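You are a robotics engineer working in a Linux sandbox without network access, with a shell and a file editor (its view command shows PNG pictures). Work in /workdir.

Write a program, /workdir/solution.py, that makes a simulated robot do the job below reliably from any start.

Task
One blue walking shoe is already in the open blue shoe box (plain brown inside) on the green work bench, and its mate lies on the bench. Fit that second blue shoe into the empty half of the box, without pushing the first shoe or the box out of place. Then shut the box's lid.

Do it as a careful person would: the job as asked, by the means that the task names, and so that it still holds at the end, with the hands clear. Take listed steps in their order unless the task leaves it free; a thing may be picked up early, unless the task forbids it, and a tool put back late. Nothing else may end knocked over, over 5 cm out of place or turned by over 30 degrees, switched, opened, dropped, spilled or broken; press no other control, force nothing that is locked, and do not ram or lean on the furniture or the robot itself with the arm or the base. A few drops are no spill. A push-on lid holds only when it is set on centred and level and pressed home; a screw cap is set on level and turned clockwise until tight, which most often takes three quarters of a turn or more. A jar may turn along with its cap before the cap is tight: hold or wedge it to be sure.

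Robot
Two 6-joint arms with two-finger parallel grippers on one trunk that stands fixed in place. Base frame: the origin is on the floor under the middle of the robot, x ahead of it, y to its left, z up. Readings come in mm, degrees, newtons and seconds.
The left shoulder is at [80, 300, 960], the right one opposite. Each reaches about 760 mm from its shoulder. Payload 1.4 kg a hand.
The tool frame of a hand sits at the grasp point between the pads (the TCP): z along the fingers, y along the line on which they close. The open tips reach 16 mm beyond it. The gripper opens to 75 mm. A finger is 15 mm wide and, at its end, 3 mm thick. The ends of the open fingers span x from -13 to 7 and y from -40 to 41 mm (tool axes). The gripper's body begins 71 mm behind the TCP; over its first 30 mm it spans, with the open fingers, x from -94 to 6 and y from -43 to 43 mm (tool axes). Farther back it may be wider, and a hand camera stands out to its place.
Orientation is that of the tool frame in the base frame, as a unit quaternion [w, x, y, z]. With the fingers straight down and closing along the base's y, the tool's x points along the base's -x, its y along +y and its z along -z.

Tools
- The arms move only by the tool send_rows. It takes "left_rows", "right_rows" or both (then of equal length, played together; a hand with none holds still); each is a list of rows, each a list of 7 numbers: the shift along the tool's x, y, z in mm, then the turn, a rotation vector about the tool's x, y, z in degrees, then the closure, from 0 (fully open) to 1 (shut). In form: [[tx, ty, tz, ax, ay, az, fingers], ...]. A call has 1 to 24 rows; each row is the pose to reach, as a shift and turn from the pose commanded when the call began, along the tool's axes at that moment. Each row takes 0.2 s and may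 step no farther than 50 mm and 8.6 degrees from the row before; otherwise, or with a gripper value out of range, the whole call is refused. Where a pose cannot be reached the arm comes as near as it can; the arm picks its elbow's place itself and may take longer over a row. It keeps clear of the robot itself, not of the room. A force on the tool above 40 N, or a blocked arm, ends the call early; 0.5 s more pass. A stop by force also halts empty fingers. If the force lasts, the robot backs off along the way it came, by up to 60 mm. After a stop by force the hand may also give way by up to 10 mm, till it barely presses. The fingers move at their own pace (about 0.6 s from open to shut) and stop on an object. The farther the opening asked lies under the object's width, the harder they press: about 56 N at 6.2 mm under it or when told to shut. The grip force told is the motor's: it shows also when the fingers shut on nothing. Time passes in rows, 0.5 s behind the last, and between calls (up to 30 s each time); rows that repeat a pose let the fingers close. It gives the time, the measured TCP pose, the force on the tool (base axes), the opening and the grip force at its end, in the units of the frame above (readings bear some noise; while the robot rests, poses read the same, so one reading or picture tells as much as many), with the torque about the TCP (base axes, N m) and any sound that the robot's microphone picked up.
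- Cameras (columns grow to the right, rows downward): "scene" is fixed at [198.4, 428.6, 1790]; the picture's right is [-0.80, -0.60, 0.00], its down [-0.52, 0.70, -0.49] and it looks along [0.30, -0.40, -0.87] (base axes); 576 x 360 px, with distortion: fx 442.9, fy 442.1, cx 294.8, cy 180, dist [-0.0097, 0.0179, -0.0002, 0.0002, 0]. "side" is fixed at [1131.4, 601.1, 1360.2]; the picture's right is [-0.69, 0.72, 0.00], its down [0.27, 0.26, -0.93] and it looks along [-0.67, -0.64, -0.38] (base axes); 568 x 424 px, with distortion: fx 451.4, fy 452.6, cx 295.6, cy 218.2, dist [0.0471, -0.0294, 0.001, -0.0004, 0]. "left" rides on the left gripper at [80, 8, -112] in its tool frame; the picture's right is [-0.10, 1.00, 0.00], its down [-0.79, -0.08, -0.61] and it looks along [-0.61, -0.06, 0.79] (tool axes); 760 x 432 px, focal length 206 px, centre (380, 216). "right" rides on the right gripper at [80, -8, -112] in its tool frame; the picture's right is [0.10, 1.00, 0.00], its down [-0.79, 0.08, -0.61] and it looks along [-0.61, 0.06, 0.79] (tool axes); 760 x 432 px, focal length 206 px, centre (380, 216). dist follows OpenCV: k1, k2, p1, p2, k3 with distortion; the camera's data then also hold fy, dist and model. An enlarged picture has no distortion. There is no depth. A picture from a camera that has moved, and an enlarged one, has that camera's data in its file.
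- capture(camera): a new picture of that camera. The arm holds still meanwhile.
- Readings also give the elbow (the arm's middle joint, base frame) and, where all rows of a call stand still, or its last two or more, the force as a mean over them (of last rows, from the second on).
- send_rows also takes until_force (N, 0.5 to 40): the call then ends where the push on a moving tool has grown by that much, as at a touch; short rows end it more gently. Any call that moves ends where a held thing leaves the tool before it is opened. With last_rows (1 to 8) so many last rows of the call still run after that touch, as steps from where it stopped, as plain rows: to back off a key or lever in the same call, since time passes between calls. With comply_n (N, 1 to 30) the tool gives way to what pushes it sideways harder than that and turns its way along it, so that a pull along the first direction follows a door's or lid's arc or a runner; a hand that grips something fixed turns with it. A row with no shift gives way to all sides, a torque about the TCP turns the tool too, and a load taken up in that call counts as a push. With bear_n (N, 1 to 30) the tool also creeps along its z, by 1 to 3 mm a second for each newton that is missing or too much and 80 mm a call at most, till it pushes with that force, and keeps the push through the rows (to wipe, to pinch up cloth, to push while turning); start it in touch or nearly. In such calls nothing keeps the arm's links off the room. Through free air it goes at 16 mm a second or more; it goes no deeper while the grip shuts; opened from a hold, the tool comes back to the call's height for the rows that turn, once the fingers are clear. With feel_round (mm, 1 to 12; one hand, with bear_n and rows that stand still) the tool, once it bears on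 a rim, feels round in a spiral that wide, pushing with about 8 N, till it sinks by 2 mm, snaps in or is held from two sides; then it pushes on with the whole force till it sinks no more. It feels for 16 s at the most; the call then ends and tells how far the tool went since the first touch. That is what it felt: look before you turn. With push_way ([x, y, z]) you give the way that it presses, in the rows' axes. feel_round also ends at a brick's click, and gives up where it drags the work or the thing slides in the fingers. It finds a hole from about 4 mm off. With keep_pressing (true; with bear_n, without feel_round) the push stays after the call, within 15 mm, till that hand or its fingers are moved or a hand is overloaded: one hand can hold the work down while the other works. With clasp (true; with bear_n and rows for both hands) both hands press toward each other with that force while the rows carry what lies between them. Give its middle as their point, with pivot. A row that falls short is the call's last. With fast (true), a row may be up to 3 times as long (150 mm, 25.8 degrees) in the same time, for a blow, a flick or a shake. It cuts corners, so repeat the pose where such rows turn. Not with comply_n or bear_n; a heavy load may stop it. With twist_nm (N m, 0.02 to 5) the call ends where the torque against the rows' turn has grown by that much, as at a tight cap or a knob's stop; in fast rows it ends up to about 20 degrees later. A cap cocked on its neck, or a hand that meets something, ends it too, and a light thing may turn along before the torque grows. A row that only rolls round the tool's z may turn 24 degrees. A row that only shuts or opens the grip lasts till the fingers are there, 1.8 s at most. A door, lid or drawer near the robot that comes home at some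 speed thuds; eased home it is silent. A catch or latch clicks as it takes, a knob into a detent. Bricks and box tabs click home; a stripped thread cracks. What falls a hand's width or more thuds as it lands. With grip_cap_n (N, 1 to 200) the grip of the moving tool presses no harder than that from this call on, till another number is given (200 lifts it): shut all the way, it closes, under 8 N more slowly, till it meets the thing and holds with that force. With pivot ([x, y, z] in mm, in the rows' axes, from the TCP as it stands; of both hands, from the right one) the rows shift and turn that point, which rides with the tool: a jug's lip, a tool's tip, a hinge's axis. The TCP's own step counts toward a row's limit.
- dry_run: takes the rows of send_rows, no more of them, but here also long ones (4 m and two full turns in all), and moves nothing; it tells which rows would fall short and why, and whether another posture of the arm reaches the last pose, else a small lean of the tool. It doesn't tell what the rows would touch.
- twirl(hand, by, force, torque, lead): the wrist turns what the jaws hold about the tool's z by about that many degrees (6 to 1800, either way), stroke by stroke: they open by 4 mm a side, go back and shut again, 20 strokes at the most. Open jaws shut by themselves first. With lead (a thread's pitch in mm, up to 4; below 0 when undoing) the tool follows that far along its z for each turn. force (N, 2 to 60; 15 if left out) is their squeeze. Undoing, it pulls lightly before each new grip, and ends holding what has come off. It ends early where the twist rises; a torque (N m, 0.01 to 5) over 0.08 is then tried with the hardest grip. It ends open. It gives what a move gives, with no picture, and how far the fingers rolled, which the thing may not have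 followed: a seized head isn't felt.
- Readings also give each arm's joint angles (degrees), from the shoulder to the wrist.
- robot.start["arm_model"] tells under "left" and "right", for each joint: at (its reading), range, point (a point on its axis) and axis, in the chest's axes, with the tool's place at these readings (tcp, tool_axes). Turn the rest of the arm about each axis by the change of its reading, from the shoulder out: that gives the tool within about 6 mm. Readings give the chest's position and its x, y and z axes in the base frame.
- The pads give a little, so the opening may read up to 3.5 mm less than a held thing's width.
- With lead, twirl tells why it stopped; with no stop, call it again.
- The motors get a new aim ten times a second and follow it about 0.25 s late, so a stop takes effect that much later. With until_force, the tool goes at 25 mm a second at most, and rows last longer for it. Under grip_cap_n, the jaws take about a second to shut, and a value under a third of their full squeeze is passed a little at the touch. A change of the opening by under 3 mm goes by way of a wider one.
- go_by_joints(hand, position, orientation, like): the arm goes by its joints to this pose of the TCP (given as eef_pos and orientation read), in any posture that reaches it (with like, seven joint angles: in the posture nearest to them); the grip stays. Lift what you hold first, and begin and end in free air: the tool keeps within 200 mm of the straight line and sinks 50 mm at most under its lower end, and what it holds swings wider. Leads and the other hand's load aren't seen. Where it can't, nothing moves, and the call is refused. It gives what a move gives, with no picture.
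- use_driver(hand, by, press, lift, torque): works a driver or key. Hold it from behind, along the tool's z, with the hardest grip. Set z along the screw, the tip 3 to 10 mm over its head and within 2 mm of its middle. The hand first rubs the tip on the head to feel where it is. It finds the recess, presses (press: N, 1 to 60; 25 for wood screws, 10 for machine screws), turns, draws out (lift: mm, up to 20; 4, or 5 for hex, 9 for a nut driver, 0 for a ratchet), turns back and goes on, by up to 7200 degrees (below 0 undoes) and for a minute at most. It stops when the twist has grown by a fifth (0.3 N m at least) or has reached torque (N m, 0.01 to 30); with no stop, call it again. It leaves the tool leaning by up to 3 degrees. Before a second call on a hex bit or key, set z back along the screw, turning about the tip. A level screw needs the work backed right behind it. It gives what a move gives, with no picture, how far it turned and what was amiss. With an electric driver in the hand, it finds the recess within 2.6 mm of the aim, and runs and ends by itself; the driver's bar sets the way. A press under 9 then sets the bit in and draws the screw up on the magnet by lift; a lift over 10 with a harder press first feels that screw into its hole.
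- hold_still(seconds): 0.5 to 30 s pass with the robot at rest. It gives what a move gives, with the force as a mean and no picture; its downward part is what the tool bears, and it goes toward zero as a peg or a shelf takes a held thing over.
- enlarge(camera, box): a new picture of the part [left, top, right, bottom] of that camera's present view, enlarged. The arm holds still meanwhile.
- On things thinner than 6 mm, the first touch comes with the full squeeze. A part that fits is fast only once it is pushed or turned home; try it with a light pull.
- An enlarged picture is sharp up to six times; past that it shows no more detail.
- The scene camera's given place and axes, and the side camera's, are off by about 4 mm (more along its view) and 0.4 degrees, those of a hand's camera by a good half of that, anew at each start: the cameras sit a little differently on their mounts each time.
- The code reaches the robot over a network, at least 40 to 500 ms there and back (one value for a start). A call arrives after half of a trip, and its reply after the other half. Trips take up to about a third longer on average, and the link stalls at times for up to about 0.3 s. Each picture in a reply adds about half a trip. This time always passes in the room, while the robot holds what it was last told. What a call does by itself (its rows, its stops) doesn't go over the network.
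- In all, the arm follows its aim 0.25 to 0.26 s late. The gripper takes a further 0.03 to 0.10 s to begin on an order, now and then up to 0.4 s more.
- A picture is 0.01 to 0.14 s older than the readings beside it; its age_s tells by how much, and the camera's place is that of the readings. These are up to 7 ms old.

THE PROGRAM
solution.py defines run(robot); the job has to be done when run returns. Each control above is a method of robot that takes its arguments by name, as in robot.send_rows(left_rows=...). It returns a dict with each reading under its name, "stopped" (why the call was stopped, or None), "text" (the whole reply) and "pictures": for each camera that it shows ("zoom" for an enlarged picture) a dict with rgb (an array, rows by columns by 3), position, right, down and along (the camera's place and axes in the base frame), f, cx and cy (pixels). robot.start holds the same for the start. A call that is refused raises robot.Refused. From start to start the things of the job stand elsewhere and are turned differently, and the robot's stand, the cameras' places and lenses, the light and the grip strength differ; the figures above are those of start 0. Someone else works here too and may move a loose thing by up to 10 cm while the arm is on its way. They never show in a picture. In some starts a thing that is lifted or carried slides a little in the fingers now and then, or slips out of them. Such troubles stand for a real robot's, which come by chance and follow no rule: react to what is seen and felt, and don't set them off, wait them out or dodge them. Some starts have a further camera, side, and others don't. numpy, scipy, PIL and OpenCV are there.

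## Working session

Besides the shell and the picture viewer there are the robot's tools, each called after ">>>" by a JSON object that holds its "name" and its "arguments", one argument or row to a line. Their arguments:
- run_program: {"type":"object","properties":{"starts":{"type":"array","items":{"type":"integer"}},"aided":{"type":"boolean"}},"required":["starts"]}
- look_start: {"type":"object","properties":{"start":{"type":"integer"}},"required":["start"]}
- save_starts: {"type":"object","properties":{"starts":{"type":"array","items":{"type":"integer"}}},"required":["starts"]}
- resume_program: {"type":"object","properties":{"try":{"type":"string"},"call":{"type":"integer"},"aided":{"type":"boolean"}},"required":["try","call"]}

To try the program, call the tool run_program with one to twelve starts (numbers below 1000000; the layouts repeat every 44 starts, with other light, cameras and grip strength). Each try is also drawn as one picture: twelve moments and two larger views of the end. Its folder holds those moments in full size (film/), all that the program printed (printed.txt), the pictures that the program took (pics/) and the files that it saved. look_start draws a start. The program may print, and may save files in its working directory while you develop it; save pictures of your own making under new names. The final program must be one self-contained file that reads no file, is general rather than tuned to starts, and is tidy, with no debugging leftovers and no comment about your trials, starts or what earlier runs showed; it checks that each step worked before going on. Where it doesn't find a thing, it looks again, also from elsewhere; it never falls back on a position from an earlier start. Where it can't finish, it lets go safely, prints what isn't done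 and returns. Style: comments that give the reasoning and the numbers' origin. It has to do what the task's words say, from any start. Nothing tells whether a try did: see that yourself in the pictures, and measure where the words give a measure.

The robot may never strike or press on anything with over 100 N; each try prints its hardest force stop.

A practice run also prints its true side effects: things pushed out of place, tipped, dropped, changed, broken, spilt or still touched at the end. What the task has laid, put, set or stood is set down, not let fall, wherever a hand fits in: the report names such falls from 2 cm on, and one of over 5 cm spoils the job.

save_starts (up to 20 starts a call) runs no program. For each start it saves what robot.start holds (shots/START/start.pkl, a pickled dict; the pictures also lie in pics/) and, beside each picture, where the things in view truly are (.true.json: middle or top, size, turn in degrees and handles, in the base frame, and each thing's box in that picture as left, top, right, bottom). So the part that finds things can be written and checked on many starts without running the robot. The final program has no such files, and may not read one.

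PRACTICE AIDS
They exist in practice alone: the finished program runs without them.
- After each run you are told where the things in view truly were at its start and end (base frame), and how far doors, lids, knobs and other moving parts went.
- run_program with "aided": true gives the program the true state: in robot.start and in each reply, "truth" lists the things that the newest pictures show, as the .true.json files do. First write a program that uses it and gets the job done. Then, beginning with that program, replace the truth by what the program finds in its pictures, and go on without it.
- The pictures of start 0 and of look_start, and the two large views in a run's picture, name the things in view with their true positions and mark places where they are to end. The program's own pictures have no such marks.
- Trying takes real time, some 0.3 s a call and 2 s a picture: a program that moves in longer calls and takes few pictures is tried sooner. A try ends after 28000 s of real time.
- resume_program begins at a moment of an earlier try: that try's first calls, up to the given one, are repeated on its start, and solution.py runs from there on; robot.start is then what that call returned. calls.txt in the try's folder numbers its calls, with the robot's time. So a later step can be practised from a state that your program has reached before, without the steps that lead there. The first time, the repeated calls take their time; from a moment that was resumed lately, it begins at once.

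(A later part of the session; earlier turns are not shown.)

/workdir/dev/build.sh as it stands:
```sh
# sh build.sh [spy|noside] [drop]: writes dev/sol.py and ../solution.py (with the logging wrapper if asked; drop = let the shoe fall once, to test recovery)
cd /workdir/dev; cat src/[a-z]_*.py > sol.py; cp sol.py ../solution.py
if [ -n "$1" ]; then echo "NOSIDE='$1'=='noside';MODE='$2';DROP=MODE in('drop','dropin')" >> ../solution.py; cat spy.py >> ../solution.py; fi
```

>>> {"name": "run_program", "arguments": {
  "starts": [32,33,34,35,36,37,38,39,40,41,42,43],
  "aided": false
}}

```text
start 32: the program ran to its end; ended at 330 s after 227 calls; force stops 0; side effects: none; picture: runs/022_start32/film.png
truly, at the start (base frame, mm): walking shoe middle [535.0, -300.0, 819.0], turned 180.0 degrees; blue shoe box lid middle [522.0, 109.0, 948.0], turned to 150.0 degrees (shut 0.0, open 150.0); right bench drawer middle [556.0, -337.0, 662.0], slid to 0.0 (shut 0.0, open 330.0); middle bench drawer middle [556.0, 170.0, 662.0], slid to 0.0 (shut 0.0, open 330.0); sole brush middle [655.0, -530.0, 797.0], turned -70.0 degrees; blue shoe box middle [648.0, -62.0, 833.0], turned 36.0 degrees; olive duster middle [756.0, 284.0, 793.0], its own corners [[818.0, 346.0, 781.0], [699.0, 325.0, 782.0], [699.0, 255.0, 782.0], [820.0, 249.0, 782.0]], 36% lying open; walking shoe middle [619.0, -18.0, 823.0], turned 36.0 degrees; school shoe middle [771.0, 425.0, 815.0], turned 4.0 degrees
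truly, at the end (base frame, mm): blue shoe box lid middle [652.0, -66.0, 887.0], turned to -0.0 degrees (shut 0.0, open 150.0)
truly, parts that move: blue shoe box lid turns from 0 (shut) to 150 (open) degrees: 150 at the start, -0 to 150 on the way, -0 at the end; right bench drawer slides from 0 (shut) to 330 (open) mm: 0 at the start, 0 to 0 on the way, 0 at the end; middle bench drawer slides from 0 (shut) to 330 (open) mm: 0 at the start, 0 to 0 on the way, 0 at the end; right small cupboard door turns from 0 (shut) to 112 (open) degrees: 0 at the start, 0 to 0 on the way, 0 at the end; left small cupboard door turns from 0 (shut) to 112 (open) degrees: 0 at the start, 0 to 0 on the way, 0 at the end; left bench drawer slides from 0 (shut) to 330 (open) mm: 0 at the start, 0 to 0 on the way, 0 at the end
Looking again: the right arm did not get there (stopped in row 8 (right hand): the held thing left the tool; the commanded pose is now the measured one).
Done: both shoes are in the box, and its lid is shut.

start 33: the program ran to its end; ended at 164 s after 106 calls; force stops 0; side effects: none; picture: runs/022_start33/film.png
truly, at the start (base frame, mm): walking shoe middle [504.0, -325.0, 819.0], turned -10.0 degrees; blue shoe box top [481.0, 48.0, 783.0], turned -72.0 degrees; blue shoe box lid middle [683.0, 113.0, 948.0], turned to 150.0 degrees (shut 0.0, open 150.0); middle bench drawer middle [456.0, 220.0, 662.0], slid to 0.0 (shut 0.0, open 330.0); blue shoe box middle [481.0, 48.0, 833.0], turned -72.0 degrees; olive duster middle [656.0, 334.0, 793.0], its own corners [[718.0, 396.0, 781.0], [599.0, 375.0, 782.0], [599.0, 305.0, 782.0], [720.0, 299.0, 782.0]], 36% lying open; walking shoe middle [532.0, 61.0, 823.0], turned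 -72.0 degrees; school shoe middle [671.0, 475.0, 815.0], turned 4.0 degrees; sole brush middle [644.0, -480.0, 797.0], turned -70.0 degrees; right bench drawer middle [456.0, -287.0, 662.0], slid to 0.0 (shut 0.0, open 330.0); school shoe middle [669.0, 585.0, 815.0], turned 4.0 degrees; dark shoe brush middle [830.0, 330.0, 799.0], turned -84.0 degrees
truly, at the end (base frame, mm): blue shoe box lid middle [474.0, 46.0, 887.0], turned to -0.0 degrees (shut 0.0, open 150.0)
truly, parts that move: blue shoe box lid turns from 0 (shut) to 150 (open) degrees: 150 at the start, -0 to 150 on the way, -0 at the end; middle bench drawer slides from 0 (shut) to 330 (open) mm: 0 at the start, 0 to 0 on the way, 0 at the end; right bench drawer slides from 0 (shut) to 330 (open) mm: 0 at the start, 0 to 0 on the way, 0 at the end; right small cupboard door turns from 0 (shut) to 112 (open) degrees: 0 at the start, 0 to 0 on the way, 0 at the end; left small cupboard door turns from 0 (shut) to 112 (open) degrees: 0 at the start, 0 to 0 on the way, 0 at the end; surface cleaner bottle trigger turns from 0 (shut) to 20 (open) degrees: -0 at the start, -0 to -0 on the way, -0 at the end
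Done: both shoes are in the box, and its lid is shut.

start 34: the program ran to its end; ended at 172 s after 103 calls; force stops 0; side effects: none; picture: runs/022_start34/film.png
truly, at the start (base frame, mm): walking shoe middle [501.0, -485.0, 819.0], turned -27.0 degrees; blue shoe box top [575.0, -139.0, 783.0], turned -33.0 degrees; blue shoe box lid middle [690.0, 38.0, 950.0], turned to 149.0 degrees (shut 0.0, open 150.0); middle bench drawer middle [506.0, 120.0, 662.0], slid to 0.0 (shut 0.0, open 330.0); olive duster middle [706.0, 234.0, 793.0], its own corners [[768.0, 296.0, 781.0], [649.0, 275.0, 782.0], [649.0, 205.0, 782.0], [770.0, 199.0, 782.0]], 36% lying open; school shoe middle [721.0, 375.0, 815.0], turned 4.0 degrees; school shoe middle [719.0, 485.0, 815.0], turned 4.0 degrees; right bench drawer middle [506.0, -387.0, 662.0], slid to 0.0 (shut 0.0, open 330.0); left bench drawer middle [506.0, 627.0, 662.0], slid to 0.0 (shut 0.0, open 330.0); sole brush middle [650.0, -682.0, 797.0], turned -70.0 degrees
truly, at the end (base frame, mm): blue shoe box lid middle [571.0, -145.0, 887.0], turned to -0.0 degrees (shut 0.0, open 150.0)
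truly, parts that move: blue shoe box lid turns from 0 (shut) to 150 (open) degrees: 149 at the start, -0 to 149 on the way, -0 at the end; middle bench drawer slides from 0 (shut) to 330 (open) mm: 0 at the start, 0 to 0 on the way, 0 at the end; right bench drawer slides from 0 (shut) to 330 (open) mm: 0 at the start, 0 to 0 on the way, 0 at the end; left bench drawer slides from 0 (shut) to 330 (open) mm: 0 at the start, 0 to 0 on the way, 0 at the end; left small cupboard door turns from 0 (shut) to 112 (open) degrees: -0 at the start, -0 to -0 on the way, -0 at the end; right small cupboard door turns from 0 (shut) to 112 (open) degrees: 0 at the start, 0 to 0 on the way, 0 at the end
Done: both shoes are in the box, and its lid is shut.

start 35: the program ran to its end; ended at 244 s after 141 calls; force stops 0; side effects: none; picture: runs/022_start35/film.png
truly, at the start (base frame, mm): walking shoe middle [502.0, -224.0, 819.0], turned -12.0 degrees; blue shoe box lid middle [634.0, 288.0, 948.0], turned to 150.0 degrees (shut 0.0, open 150.0); sole brush middle [600.0, -357.0, 797.0], turned -70.0 degrees; right bench drawer middle [456.0, -287.0, 662.0], slid to 0.0 (shut 0.0, open 330.0); middle bench drawer middle [456.0, 220.0, 662.0], slid to 0.0 (shut 0.0, open 330.0); olive duster middle [656.0, 334.0, 793.0], its own corners [[718.0, 396.0, 781.0], [599.0, 375.0, 782.0], [599.0, 305.0, 782.0], [720.0, 299.0, 782.0]], 36% lying open; walking shoe middle [617.0, 129.0, 823.0], turned -7.0 degrees; blue shoe box middle [608.0, 77.0, 833.0], turned -7.0 degrees; school shoe middle [671.0, 475.0, 815.0], turned 4.0 degrees; steel water bowl middle [780.0, -505.0, 813.0], turned -90.0 degrees
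truly, at the end (base frame, mm): blue shoe box lid middle [607.0, 70.0, 887.0], turned to -0.0 degrees (shut 0.0, open 150.0)
truly, parts that move: blue shoe box lid turns from 0 (shut) to 150 (open) degrees: 150 at the start, -0 to 150 on the way, -0 at the end; right bench drawer slides from 0 (shut) to 330 (open) mm: 0 at the start, 0 to 0 on the way, 0 at the end; middle bench drawer slides from 0 (shut) to 330 (open) mm: 0 at the start, 0 to 0 on the way, 0 at the end; right small cupboard door turns from 0 (shut) to 112 (open) degrees: 0 at the start, 0 to 0 on the way, 0 at the end; left small cupboard door turns from 0 (shut) to 112 (open) degrees: 0 at the start, 0 to 0 on the way, 0 at the end; left bench drawer slides from 0 (shut) to 330 (open) mm: 0 at the start, 0 to 0 on the way, 0 at the end
Looking again: the right arm did not get there (stopped in row 9 (right hand): the held thing left the tool; the commanded pose is now the measured one).
Done: both shoes are in the box, and its lid is shut.

start 36: the program ran to its end; ended at 382 s after 195 calls; force stops 0; side effects: none; picture: runs/022_start36/film.png
truly, at the start (base frame, mm): walking shoe middle [435.0, -261.0, 819.0], turned -148.0 degrees; blue shoe box top [597.0, 24.0, 783.0], turned -172.0 degrees; blue shoe box lid middle [627.0, -186.0, 948.0], turned to 150.0 degrees (shut 0.0, open 150.0); middle bench drawer middle [506.0, 170.0, 662.0], slid to 0.0 (shut 0.0, open 330.0); right bench drawer middle [506.0, -337.0, 662.0], slid to 0.0 (shut 0.0, open 330.0); olive duster middle [706.0, 284.0, 793.0], its own corners [[768.0, 346.0, 781.0], [649.0, 325.0, 782.0], [649.0, 255.0, 782.0], [770.0, 249.0, 782.0]], 36% lying open; blue shoe box middle [597.0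, 24.0, 833.0], turned -172.0 degrees; school shoe middle [721.0, 425.0, 815.0], turned 4.0 degrees; sole brush middle [650.0, -431.0, 797.0], turned -70.0 degrees; walking shoe middle [602.0, -29.0, 823.0], turned -172.0 degrees; school shoe middle [719.0, 535.0, 815.0], turned 4.0 degrees
truly, at the end (base frame, mm): walking shoe middle [596.0, 71.0, 823.0], turned 8.0 degrees; blue shoe box lid middle [596.0, 31.0, 887.0], turned to -0.0 degrees (shut 0.0, open 150.0)
truly, parts that move: blue shoe box lid turns from 0 (shut) to 150 (open) degrees: 150 at the start, -0 to 150 on the way, -0 at the end; middle bench drawer slides from 0 (shut) to 330 (open) mm: 0 at the start, 0 to 0 on the way, 0 at the end; right bench drawer slides from 0 (shut) to 330 (open) mm: 0 at the start, 0 to 0 on the way, 0 at the end; right small cupboard door turns from 0 (shut) to 112 (open) degrees: 0 at the start, 0 to 0 on the way, 0 at the end; left small cupboard door turns from 0 (shut) to 112 (open) degrees: 0 at the start, 0 to 0 on the way, 0 at the end
Looking again: the shoe is no longer where it was.
Done: both shoes are in the box, and its lid is shut.

start 37: the program ran to its end; ended at 197 s after 101 calls; force stops 0; side effects: none; picture: runs/022_start37/film.png
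truly, at the start (base frame, mm): walking shoe middle [478.0, -339.0, 819.0], turned -152.0 degrees; blue shoe box lid middle [564.0, 160.0, 948.0], turned to 150.0 degrees (shut 0.0, open 150.0); right bench drawer middle [456.0, -337.0, 662.0], slid to 0.0 (shut 0.0, open 330.0); sole brush middle [499.0, -530.0, 797.0], turned -70.0 degrees; blue shoe box middle [486.0, -38.0, 833.0], turned -21.0 degrees; middle bench drawer middle [456.0, 170.0, 662.0], slid to 0.0 (shut 0.0, open 330.0); walking shoe middle [508.0, 10.0, 823.0], turned -21.0 degrees; olive duster middle [656.0, 284.0, 793.0], its own corners [[718.0, 346.0, 781.0], [599.0, 325.0, 782.0], [599.0, 255.0, 782.0], [720.0, 249.0, 782.0]], 36% lying open; school shoe middle [671.0, 425.0, 815.0], turned 4.0 degrees; right small cupboard door middle [824.0, -269.0, 1002.0], turned to 0.0 degrees (shut 0.0, open 112.0)
truly, at the end (base frame, mm): walking shoe middle [469.0, -85.0, 823.0], turned 159.0 degrees; blue shoe box lid middle [484.0, -44.0, 887.0], turned to -0.0 degrees (shut 0.0, open 150.0); sole brush middle [499.0, -530.0, 797.0], turned -70.0 degrees
truly, parts that move: blue shoe box lid turns from 0 (shut) to 150 (open) degrees: 150 at the start, -0 to 150 on the way, -0 at the end; right bench drawer slides from 0 (shut) to 330 (open) mm: 0 at the start, 0 to 0 on the way, 0 at the end; middle bench drawer slides from 0 (shut) to 330 (open) mm: 0 at the start, 0 to 0 on the way, 0 at the end; right small cupboard door turns from 0 (shut) to 112 (open) degrees: 0 at the start, 0 to 0 on the way, 0 at the end; left small cupboard door turns from 0 (shut) to 112 (open) degrees: 0 at the start, 0 to 0 on the way, 0 at the end
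Done: both shoes are in the box, and its lid is shut.

start 38: the program ran to its end; ended at 312 s after 170 calls; force stops 0; side effects: none; picture: runs/022_start38/film.png
truly, at the start (base frame, mm): walking shoe middle [460.0, -217.0, 819.0], turned 163.0 degrees; blue shoe box top [531.0, 70.0, 783.0], turned -179.0 degrees; blue shoe box lid middle [533.0, -143.0, 948.0], turned to 150.0 degrees (shut 0.0, open 150.0); right bench drawer middle [506.0, -337.0, 662.0], slid to 0.0 (shut 0.0, open 330.0); blue shoe box middle [531.0, 70.0, 833.0], turned -179.0 degrees; middle bench drawer middle [506.0, 170.0, 662.0], slid to 0.0 (shut 0.0, open 330.0); walking shoe middle [528.0, 16.0, 823.0], turned -179.0 degrees; sole brush middle [650.0, -477.0, 797.0], turned -70.0 degrees; olive duster middle [706.0, 284.0, 793.0], its own corners [[768.0, 346.0, 781.0], [649.0, 325.0, 782.0], [649.0, 255.0, 782.0], [770.0, 249.0, 782.0]], 36% lying open; school shoe middle [721.0, 425.0, 815.0], turned 4.0 degrees; school shoe middle [719.0, 535.0, 815.0], turned 4.0 degrees; tie of the olive duster middle [805.0, 280.0, 782.0]
truly, at the end (base frame, mm): walking shoe middle [520.0, 121.0, 823.0], turned 2.0 degrees; blue shoe box lid middle [530.0, 76.0, 887.0], turned to -0.0 degrees (shut 0.0, open 150.0)
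truly, parts that move: blue shoe box lid turns from 0 (shut) to 150 (open) degrees: 150 at the start, -0 to 150 on the way, -0 at the end; right bench drawer slides from 0 (shut) to 330 (open) mm: 0 at the start, 0 to 0 on the way, 0 at the end; middle bench drawer slides from 0 (shut) to 330 (open) mm: 0 at the start, 0 to 0 on the way, 0 at the end; right small cupboard door turns from 0 (shut) to 112 (open) degrees: 0 at the start, 0 to 0 on the way, 0 at the end; left small cupboard door turns from 0 (shut) to 112 (open) degrees: 0 at the start, 0 to 0 on the way, 0 at the end
Done: both shoes are in the box, and its lid is shut.

start 39: the program ran to its end; ended at 355 s after 195 calls; force stops 0; side effects: none; picture: runs/022_start39/film.png
truly, at the start (base frame, mm): walking shoe middle [492.0, -215.0, 819.0], turned -175.0 degrees; blue shoe box top [585.0, 58.0, 783.0], turned -172.0 degrees; blue shoe box lid middle [613.0, -152.0, 948.0], turned to 150.0 degrees (shut 0.0, open 150.0); right bench drawer middle [456.0, -337.0, 662.0], slid to 0.0 (shut 0.0, open 330.0); sole brush middle [600.0, -393.0, 797.0], turned -70.0 degrees; middle bench drawer middle [456.0, 170.0, 662.0], slid to 0.0 (shut 0.0, open 330.0); olive duster middle [656.0, 284.0, 793.0], its own corners [[718.0, 346.0, 781.0], [599.0, 325.0, 782.0], [599.0, 255.0, 782.0], [720.0, 249.0, 782.0]], 36% lying open; blue shoe box middle [585.0, 58.0, 833.0], turned -172.0 degrees; school shoe middle [671.0, 425.0, 815.0], turned 4.0 degrees; walking shoe middle [588.0, 5.0, 823.0], turned -173.0 degrees; tie of the olive duster middle [755.0, 280.0, 782.0]; school shoe middle [669.0, 535.0, 815.0], turned 4.0 degrees; right small cupboard door middle [824.0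, -269.0, 1002.0], turned to 0.0 degrees (shut 0.0, open 112.0); dark shoe brush middle [830.0, 280.0, 799.0], turned -84.0 degrees; left bench drawer middle [456.0, 677.0, 662.0], slid to 0.0 (shut 0.0, open 330.0)
truly, at the end (base frame, mm): walking shoe middle [580.0, 105.0, 823.0], turned -172.0 degrees; blue shoe box lid middle [584.0, 65.0, 887.0], turned to -0.0 degrees (shut 0.0, open 150.0)
truly, parts that move: blue shoe box lid turns from 0 (shut) to 150 (open) degrees: 150 at the start, -0 to 150 on the way, -0 at the end; right bench drawer slides from 0 (shut) to 330 (open) mm: 0 at the start, 0 to 0 on the way, 0 at the end; middle bench drawer slides from 0 (shut) to 330 (open) mm: 0 at the start, 0 to 0 on the way, 0 at the end; right small cupboard door turns from 0 (shut) to 112 (open) degrees: 0 at the start, 0 to 0 on the way, 0 at the end; left bench drawer slides from 0 (shut) to 330 (open) mm: 0 at the start, 0 to 0 on the way, 0 at the end; left small cupboard door turns from 0 (shut) to 112 (open) degrees: 0 at the start, 0 to 0 on the way, 0 at the end
Looking again: the shoe is no longer where it was.
Done: both shoes are in the box, and its lid is shut.

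start 40: the program ran to its end; ended at 178 s after 103 calls; force stops 0; side effects: none; picture: runs/022_start40/film.png
truly, at the start (base frame, mm): walking shoe middle [492.0, -350.0, 819.0], turned -13.0 degrees; blue shoe box lid middle [616.0, 230.0, 948.0], turned to 150.0 degrees (shut 0.0, open 150.0); middle bench drawer middle [556.0, 170.0, 662.0], slid to 0.0 (shut 0.0, open 330.0); right bench drawer middle [556.0, -337.0, 662.0], slid to 0.0 (shut 0.0, open 330.0); sole brush middle [700.0, -488.0, 797.0], turned -70.0 degrees; walking shoe middle [612.0, 70.0, 823.0], turned -3.0 degrees; blue shoe box middle [606.0, 18.0, 833.0], turned -3.0 degrees
truly, at the end (base frame, mm): blue shoe box lid middle [606.0, 11.0, 887.0], turned to -0.0 degrees (shut 0.0, open 150.0)
truly, parts that move: blue shoe box lid turns from 0 (shut) to 150 (open) degrees: 150 at the start, -0 to 150 on the way, -0 at the end; middle bench drawer slides from 0 (shut) to 330 (open) mm: 0 at the start, 0 to 0 on the way, 0 at the end; right bench drawer slides from 0 (shut) to 330 (open) mm: 0 at the start, 0 to 0 on the way, 0 at the end; left small cupboard door turns from 0 (shut) to 112 (open) degrees: 0 at the start, 0 to 0 on the way, 0 at the end; left bench drawer slides from 0 (shut) to 330 (open) mm: 0 at the start, 0 to 0 on the way, 0 at the end
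Done: both shoes are in the box, and its lid is shut.

start 41: the program ran to its end; ended at 233 s after 148 calls; force stops 0; side effects: none; picture: runs/022_start41/film.png
truly, at the start (base frame, mm): walking shoe middle [507.0, -320.0, 819.0], turned 151.0 degrees; blue shoe box top [567.0, 28.0, 783.0], turned 164.0 degrees; blue shoe box lid middle [510.0, -177.0, 948.0], turned to 150.0 degrees (shut 0.0, open 150.0); middle bench drawer middle [506.0, 170.0, 662.0], slid to 0.0 (shut 0.0, open 330.0); olive duster middle [706.0, 284.0, 793.0], its own corners [[768.0, 346.0, 781.0], [649.0, 325.0, 782.0], [649.0, 255.0, 782.0], [770.0, 249.0, 782.0]], 36% lying open; blue shoe box middle [567.0, 28.0, 833.0], turned 164.0 degrees; school shoe middle [721.0, 425.0, 815.0], turned 4.0 degrees; walking shoe middle [550.0, -22.0, 823.0], turned 164.0 degrees; sole brush middle [650.0, -487.0, 797.0], turned -70.0 degrees; right bench drawer middle [506.0, -337.0, 662.0], slid to 0.0 (shut 0.0, open 330.0); school shoe middle [719.0, 535.0, 815.0], turned 4.0 degrees; tie of the olive duster middle [805.0, 280.0, 782.0]
truly, at the end (base frame, mm): blue shoe box top [567.0, 28.0, 783.0], turned 164.0 degrees; blue shoe box lid middle [569.0, 35.0, 887.0], turned to -0.0 degrees (shut 0.0, open 150.0)
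truly, parts that move: blue shoe box lid turns from 0 (shut) to 150 (open) degrees: 150 at the start, -0 to 150 on the way, -0 at the end; middle bench drawer slides from 0 (shut) to 330 (open) mm: 0 at the start, 0 to 0 on the way, 0 at the end; right bench drawer slides from 0 (shut) to 330 (open) mm: 0 at the start, 0 to 0 on the way, 0 at the end; right small cupboard door turns from 0 (shut) to 112 (open) degrees: 0 at the start, 0 to 0 on the way, 0 at the end; left small cupboard door turns from 0 (shut) to 112 (open) degrees: 0 at the start, 0 to 0 on the way, 0 at the end
Done: both shoes are in the box, and its lid is shut.

start 42: the program ran to its end; ended at 163 s after 105 calls; force stops 0; side effects: none; picture: runs/022_start42/film.png
truly, at the start (base frame, mm): walking shoe middle [473.0, -393.0, 819.0], turned 140.0 degrees; blue shoe box top [605.0, -55.0, 783.0], turned 25.0 degrees; blue shoe box lid middle [517.0, 138.0, 948.0], turned to 150.0 degrees (shut 0.0, open 150.0); middle bench drawer middle [556.0, 170.0, 662.0], slid to 0.0 (shut 0.0, open 330.0); walking shoe middle [586.0, -6.0, 823.0], turned 25.0 degrees; olive duster middle [756.0, 284.0, 793.0], its own corners [[818.0, 346.0, 781.0], [699.0, 325.0, 782.0], [699.0, 255.0, 782.0], [820.0, 249.0, 782.0]], 36% lying open; school shoe middle [771.0, 425.0, 815.0], turned 4.0 degrees; blue shoe box middle [605.0, -55.0, 833.0], turned 25.0 degrees; right bench drawer middle [556.0, -337.0, 662.0], slid to 0.0 (shut 0.0, open 330.0)
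truly, at the end (base frame, mm): blue shoe box lid middle [608.0, -61.0, 887.0], turned to -0.0 degrees (shut 0.0, open 150.0)
truly, parts that move: blue shoe box lid turns from 0 (shut) to 150 (open) degrees: 150 at the start, -0 to 150 on the way, -0 at the end; middle bench drawer slides from 0 (shut) to 330 (open) mm: 0 at the start, 0 to 0 on the way, 0 at the end; right bench drawer slides from 0 (shut) to 330 (open) mm: 0 at the start, 0 to 0 on the way, 0 at the end; right small cupboard door turns from 0 (shut) to 112 (open) degrees: 0 at the start, 0 to 0 on the way, 0 at the end; left small cupboard door turns from 0 (shut) to 112 (open) degrees: 0 at the start, 0 to 0 on the way, 0 at the end
Done: both shoes are in the box, and its lid is shut.

start 43: the program ran to its end; ended at 212 s after 103 calls; force stops 0; side effects: none; picture: runs/022_start43/film.png
truly, at the start (base frame, mm): walking shoe middle [391.0, -462.0, 819.0], turned 80.0 degrees; blue shoe box top [515.0, -1.0, 783.0], turned 178.0 degrees; blue shoe box lid middle [508.0, -213.0, 948.0], turned to 150.0 degrees (shut 0.0, open 150.0); right bench drawer middle [506.0, -387.0, 662.0], slid to 0.0 (shut 0.0, open 330.0); sole brush middle [586.0, -580.0, 797.0], turned -70.0 degrees; middle bench drawer middle [506.0, 120.0, 662.0], slid to 0.0 (shut 0.0, open 330.0); olive duster middle [706.0, 234.0, 793.0], its own corners [[768.0, 296.0, 781.0], [649.0, 275.0, 782.0], [649.0, 205.0, 782.0], [770.0, 199.0, 782.0]], 36% lying open; blue shoe box middle [515.0, -1.0, 833.0], turned 178.0 degrees; school shoe middle [721.0, 375.0, 815.0], turned 4.0 degrees; walking shoe middle [510.0, -54.0, 823.0], turned 178.0 degrees; school shoe middle [719.0, 485.0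, 815.0], turned 4.0 degrees; left bench drawer middle [506.0, 627.0, 662.0], slid to 0.0 (shut 0.0, open 330.0); tie of the olive duster middle [805.0, 230.0, 782.0]
truly, at the end (base frame, mm): blue shoe box lid middle [515.0, 6.0, 887.0], turned to -0.0 degrees (shut 0.0, open 150.0)
truly, parts that move: blue shoe box lid turns from 0 (shut) to 150 (open) degrees: 150 at the start, -0 to 150 on the way, -0 at the end; right bench drawer slides from 0 (shut) to 330 (open) mm: 0 at the start, 0 to 0 on the way, 0 at the end; middle bench drawer slides from 0 (shut) to 330 (open) mm: 0 at the start, 0 to 0 on the way, 0 at the end; left bench drawer slides from 0 (shut) to 330 (open) mm: 0 at the start, 0 to 0 on the way, 0 at the end; right small cupboard door turns from 0 (shut) to 112 (open) degrees: 0 at the start, 0 to 0 on the way, 0 at the end; left small cupboard door turns from 0 (shut) to 112 (open) degrees: 0 at the start, 0 to 0 on the way, 0 at the end
Done: both shoes are in the box, and its lid is shut.
```

```bash
cd /workdir; cp solution.py dev/final_022.py; ls runs/022_start33 runs/022_start33/pics | head -90 | tr '\n' ' '; tail -36 runs/022_start33/calls.txt | cut -c1-110
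```

```text
runs/022_start33: calls.txt film film.png pics printed.txt solution.py  runs/022_start33/pics: 000_left.json 000_left.png 000_right.json 000_right.png 000_scene.json 000_scene.png 000_side.json 000_side.png 001_scene.json 001_scene.png 002_side.json 002_side.png 005_zoom.json 005_zoom.png 006_zoom.json 006_zoom.png 007_scene.json 007_scene.png 008_side.json 008_side.png 011_zoom.json 011_zoom.png 012_zoom.json 012_zoom.png 017_zoom.json 017_zoom.png 018_zoom.json 018_zoom.png 019_zoom.json 019_zoom.png 020_zoom.json 020_zoom.png 021_zoom.json 021_zoom.png 022_zoom.json 022_zoom.png 023_scene.json 023_scene.png 028_zoom.json 028_zoom.png 029_zoom.json 029_zoom.png 030_right.json 030_right.png 035_zoom.json 035_zoom.png 036_zoom.json 036_zoom.png 037_right.json 037_right.png 049_zoom.json 049_zoom.png 050_zoom.json 050_zoom.png 051_right.json 051_right.png 056_zoom.json 056_zoom.png 057_zoom.json 057_zoom.png 058_right.json 058_right.png 063_zoom.json 063_zoom.png 064_zoom.json 064_zoom.png 065_right.json 065_right.png 070_zoom.json 070_zoom.png 071_zoom.json 071_zoom.png 072_right.json 072_right.png 082_zoom.json 082_zoom.png 083_zoom.json 083_zoom.png 084_right.json 084_right.png 089_zoom.json 71 114.2 s enlarge
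72 114.3 s capture
73 120.0 s send_rows
74 123.2 s send_rows
75 124.2 s hold_still
76 124.3 s enlarge
77 124.4 s enlarge
78 124.8 s capture
79 124.9 s capture
80 127.3 s hold_still
81 127.4 s enlarge
82 127.5 s enlarge
83 130.6 s send_rows
84 137.1 s send_rows
85 138.2 s hold_still
86 138.2 s enlarge
87 138.4 s enlarge
88 138.5 s capture
89 140.5 s send_rows
90 145.5 s send_rows
91 150.4 s send_rows
92 152.0 s hold_still
93 152.1 s capture
94 152.2 s capture
95 154.6 s hold_still
96 154.7 s enlarge
97 154.8 s enlarge
98 160.1 s send_rows
99 161.2 s hold_still
100 161.2 s enlarge
101 161.3 s enlarge
102 161.7 s capture
103 161.8 s capture
104 164.1 s hold_still
105 164.1 s enlarge
106 164.3 s enlarge
```

```bash
cd /workdir/dev; cat > sheet.py <<'EOF'
"""sheet.py 022: the scene close-up of each box before its lid was pushed shut"""
import sys,glob,cv2,numpy as np
out=[]
for d in sorted(glob.glob(f'../runs/{sys.argv[1]}_*')):
    P=sorted(glob.glob(d+'/pics/*.png'));hands=[i for i,p in enumerate(P) if 'left' in p or 'right' in p]
    im=cv2.imread(P[hands[-1]-4]);s=min(330/im.shape[1],280/im.shape[0]);im=cv2.resize(im,None,fx=s,fy=s,interpolation=cv2.INTER_AREA)
    c=np.zeros((280,330,3),np.uint8);c[:im.shape[0],:im.shape[1]]=im[:280,:330];cv2.putText(c,d.split('start')[1],(4,20),0,.7,(0,255,255),2);out.append(c)
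while len(out)%4: out.append(out[0]*0)
cv2.imwrite('/tmp/sheet_%s.png'%sys.argv[1],np.vstack([np.hstack(out[i:i+4]) for i in range(0,len(out),4)]))
EOF
python sheet.py 022
```

```text
(no output)
```

View /tmp/sheet_022.png

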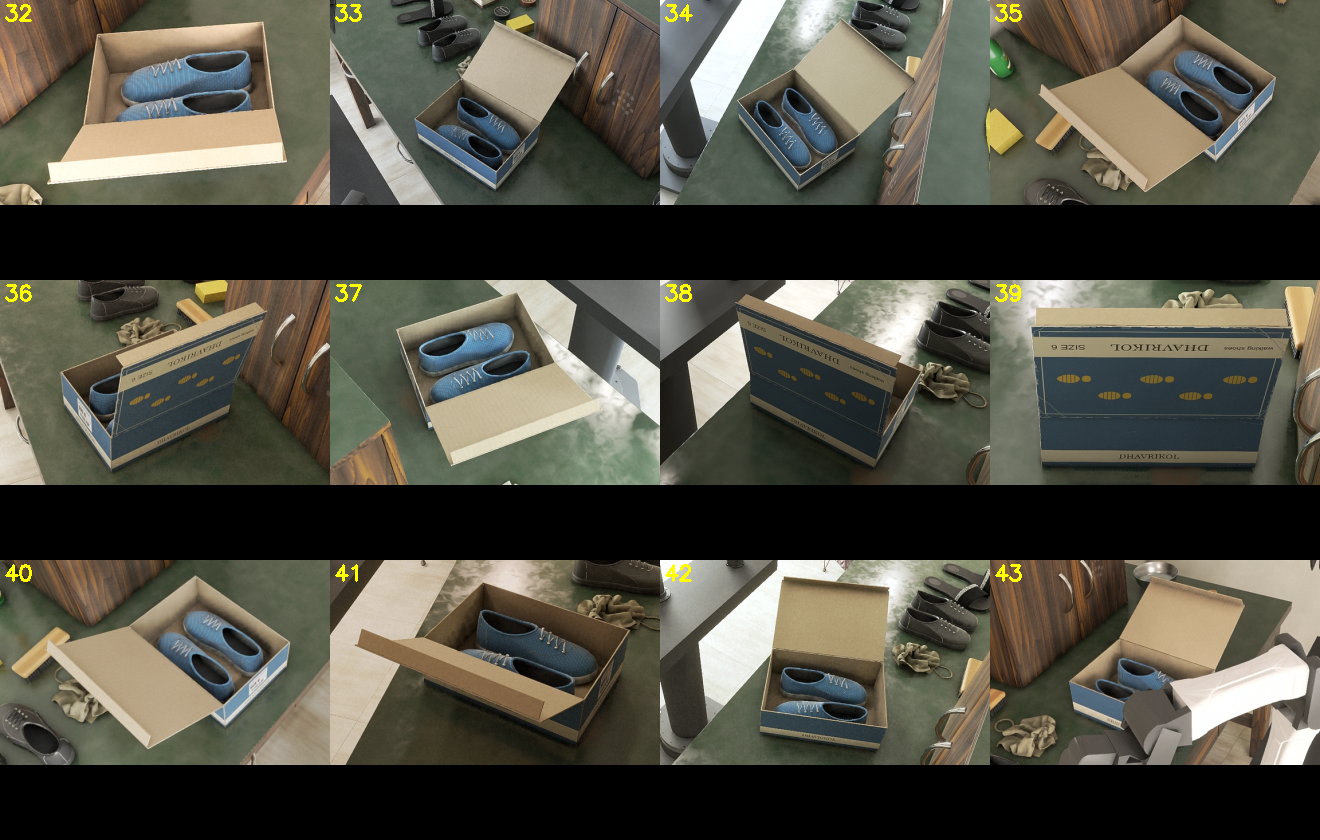

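View /workdir/runs/022_start32/film.png

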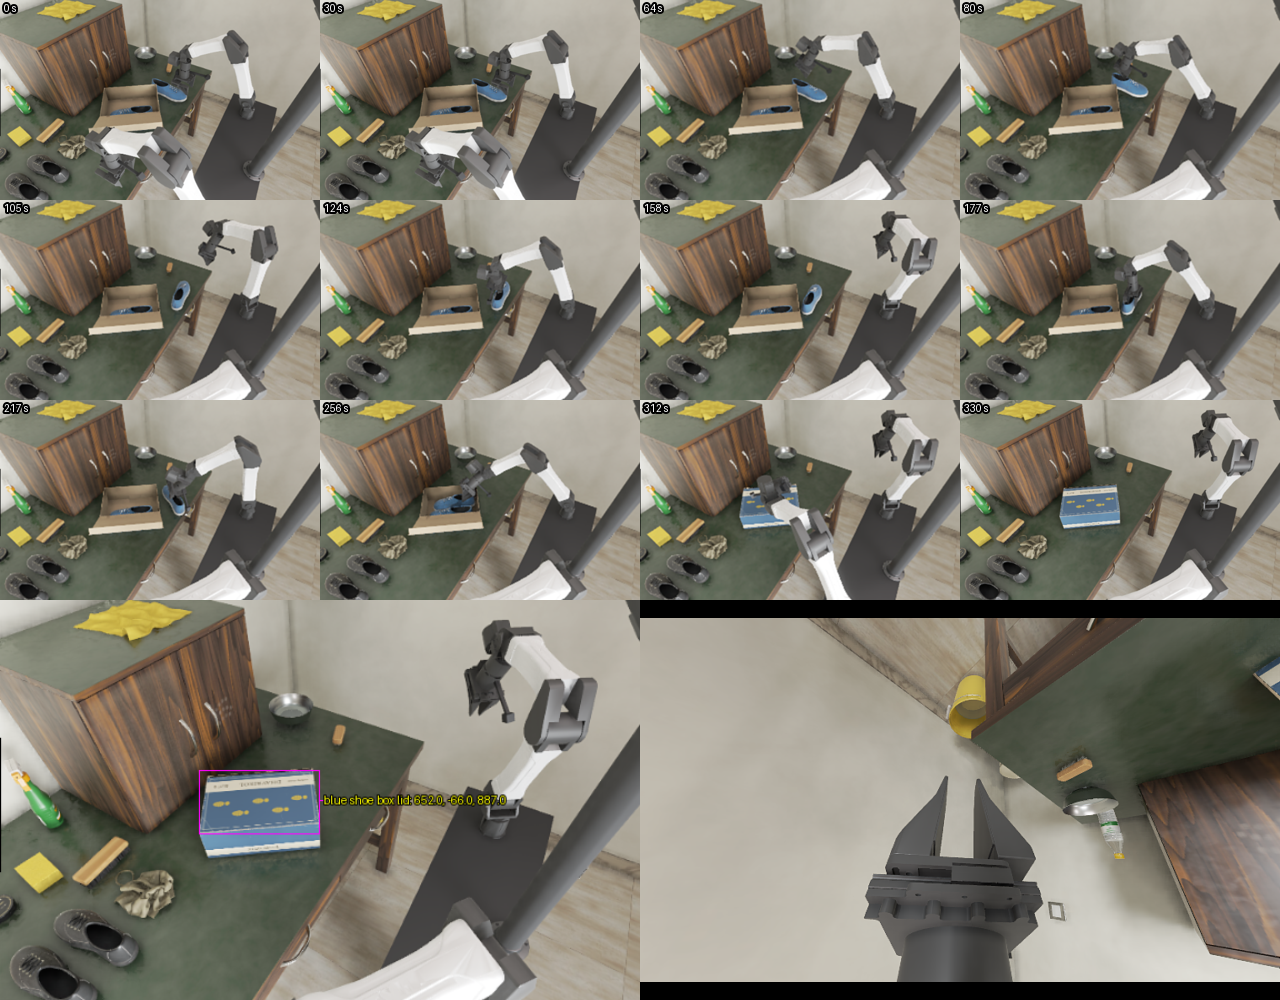

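```bash
cd /workdir/dev; for d in ../runs/022_*; do ls $d/pics/000_side.png >/dev/null 2>&1 && echo -n "side " || echo -n "NOSIDE "; done; sh build.sh noside
```

```text
side side side side side side side side side side side side 
```

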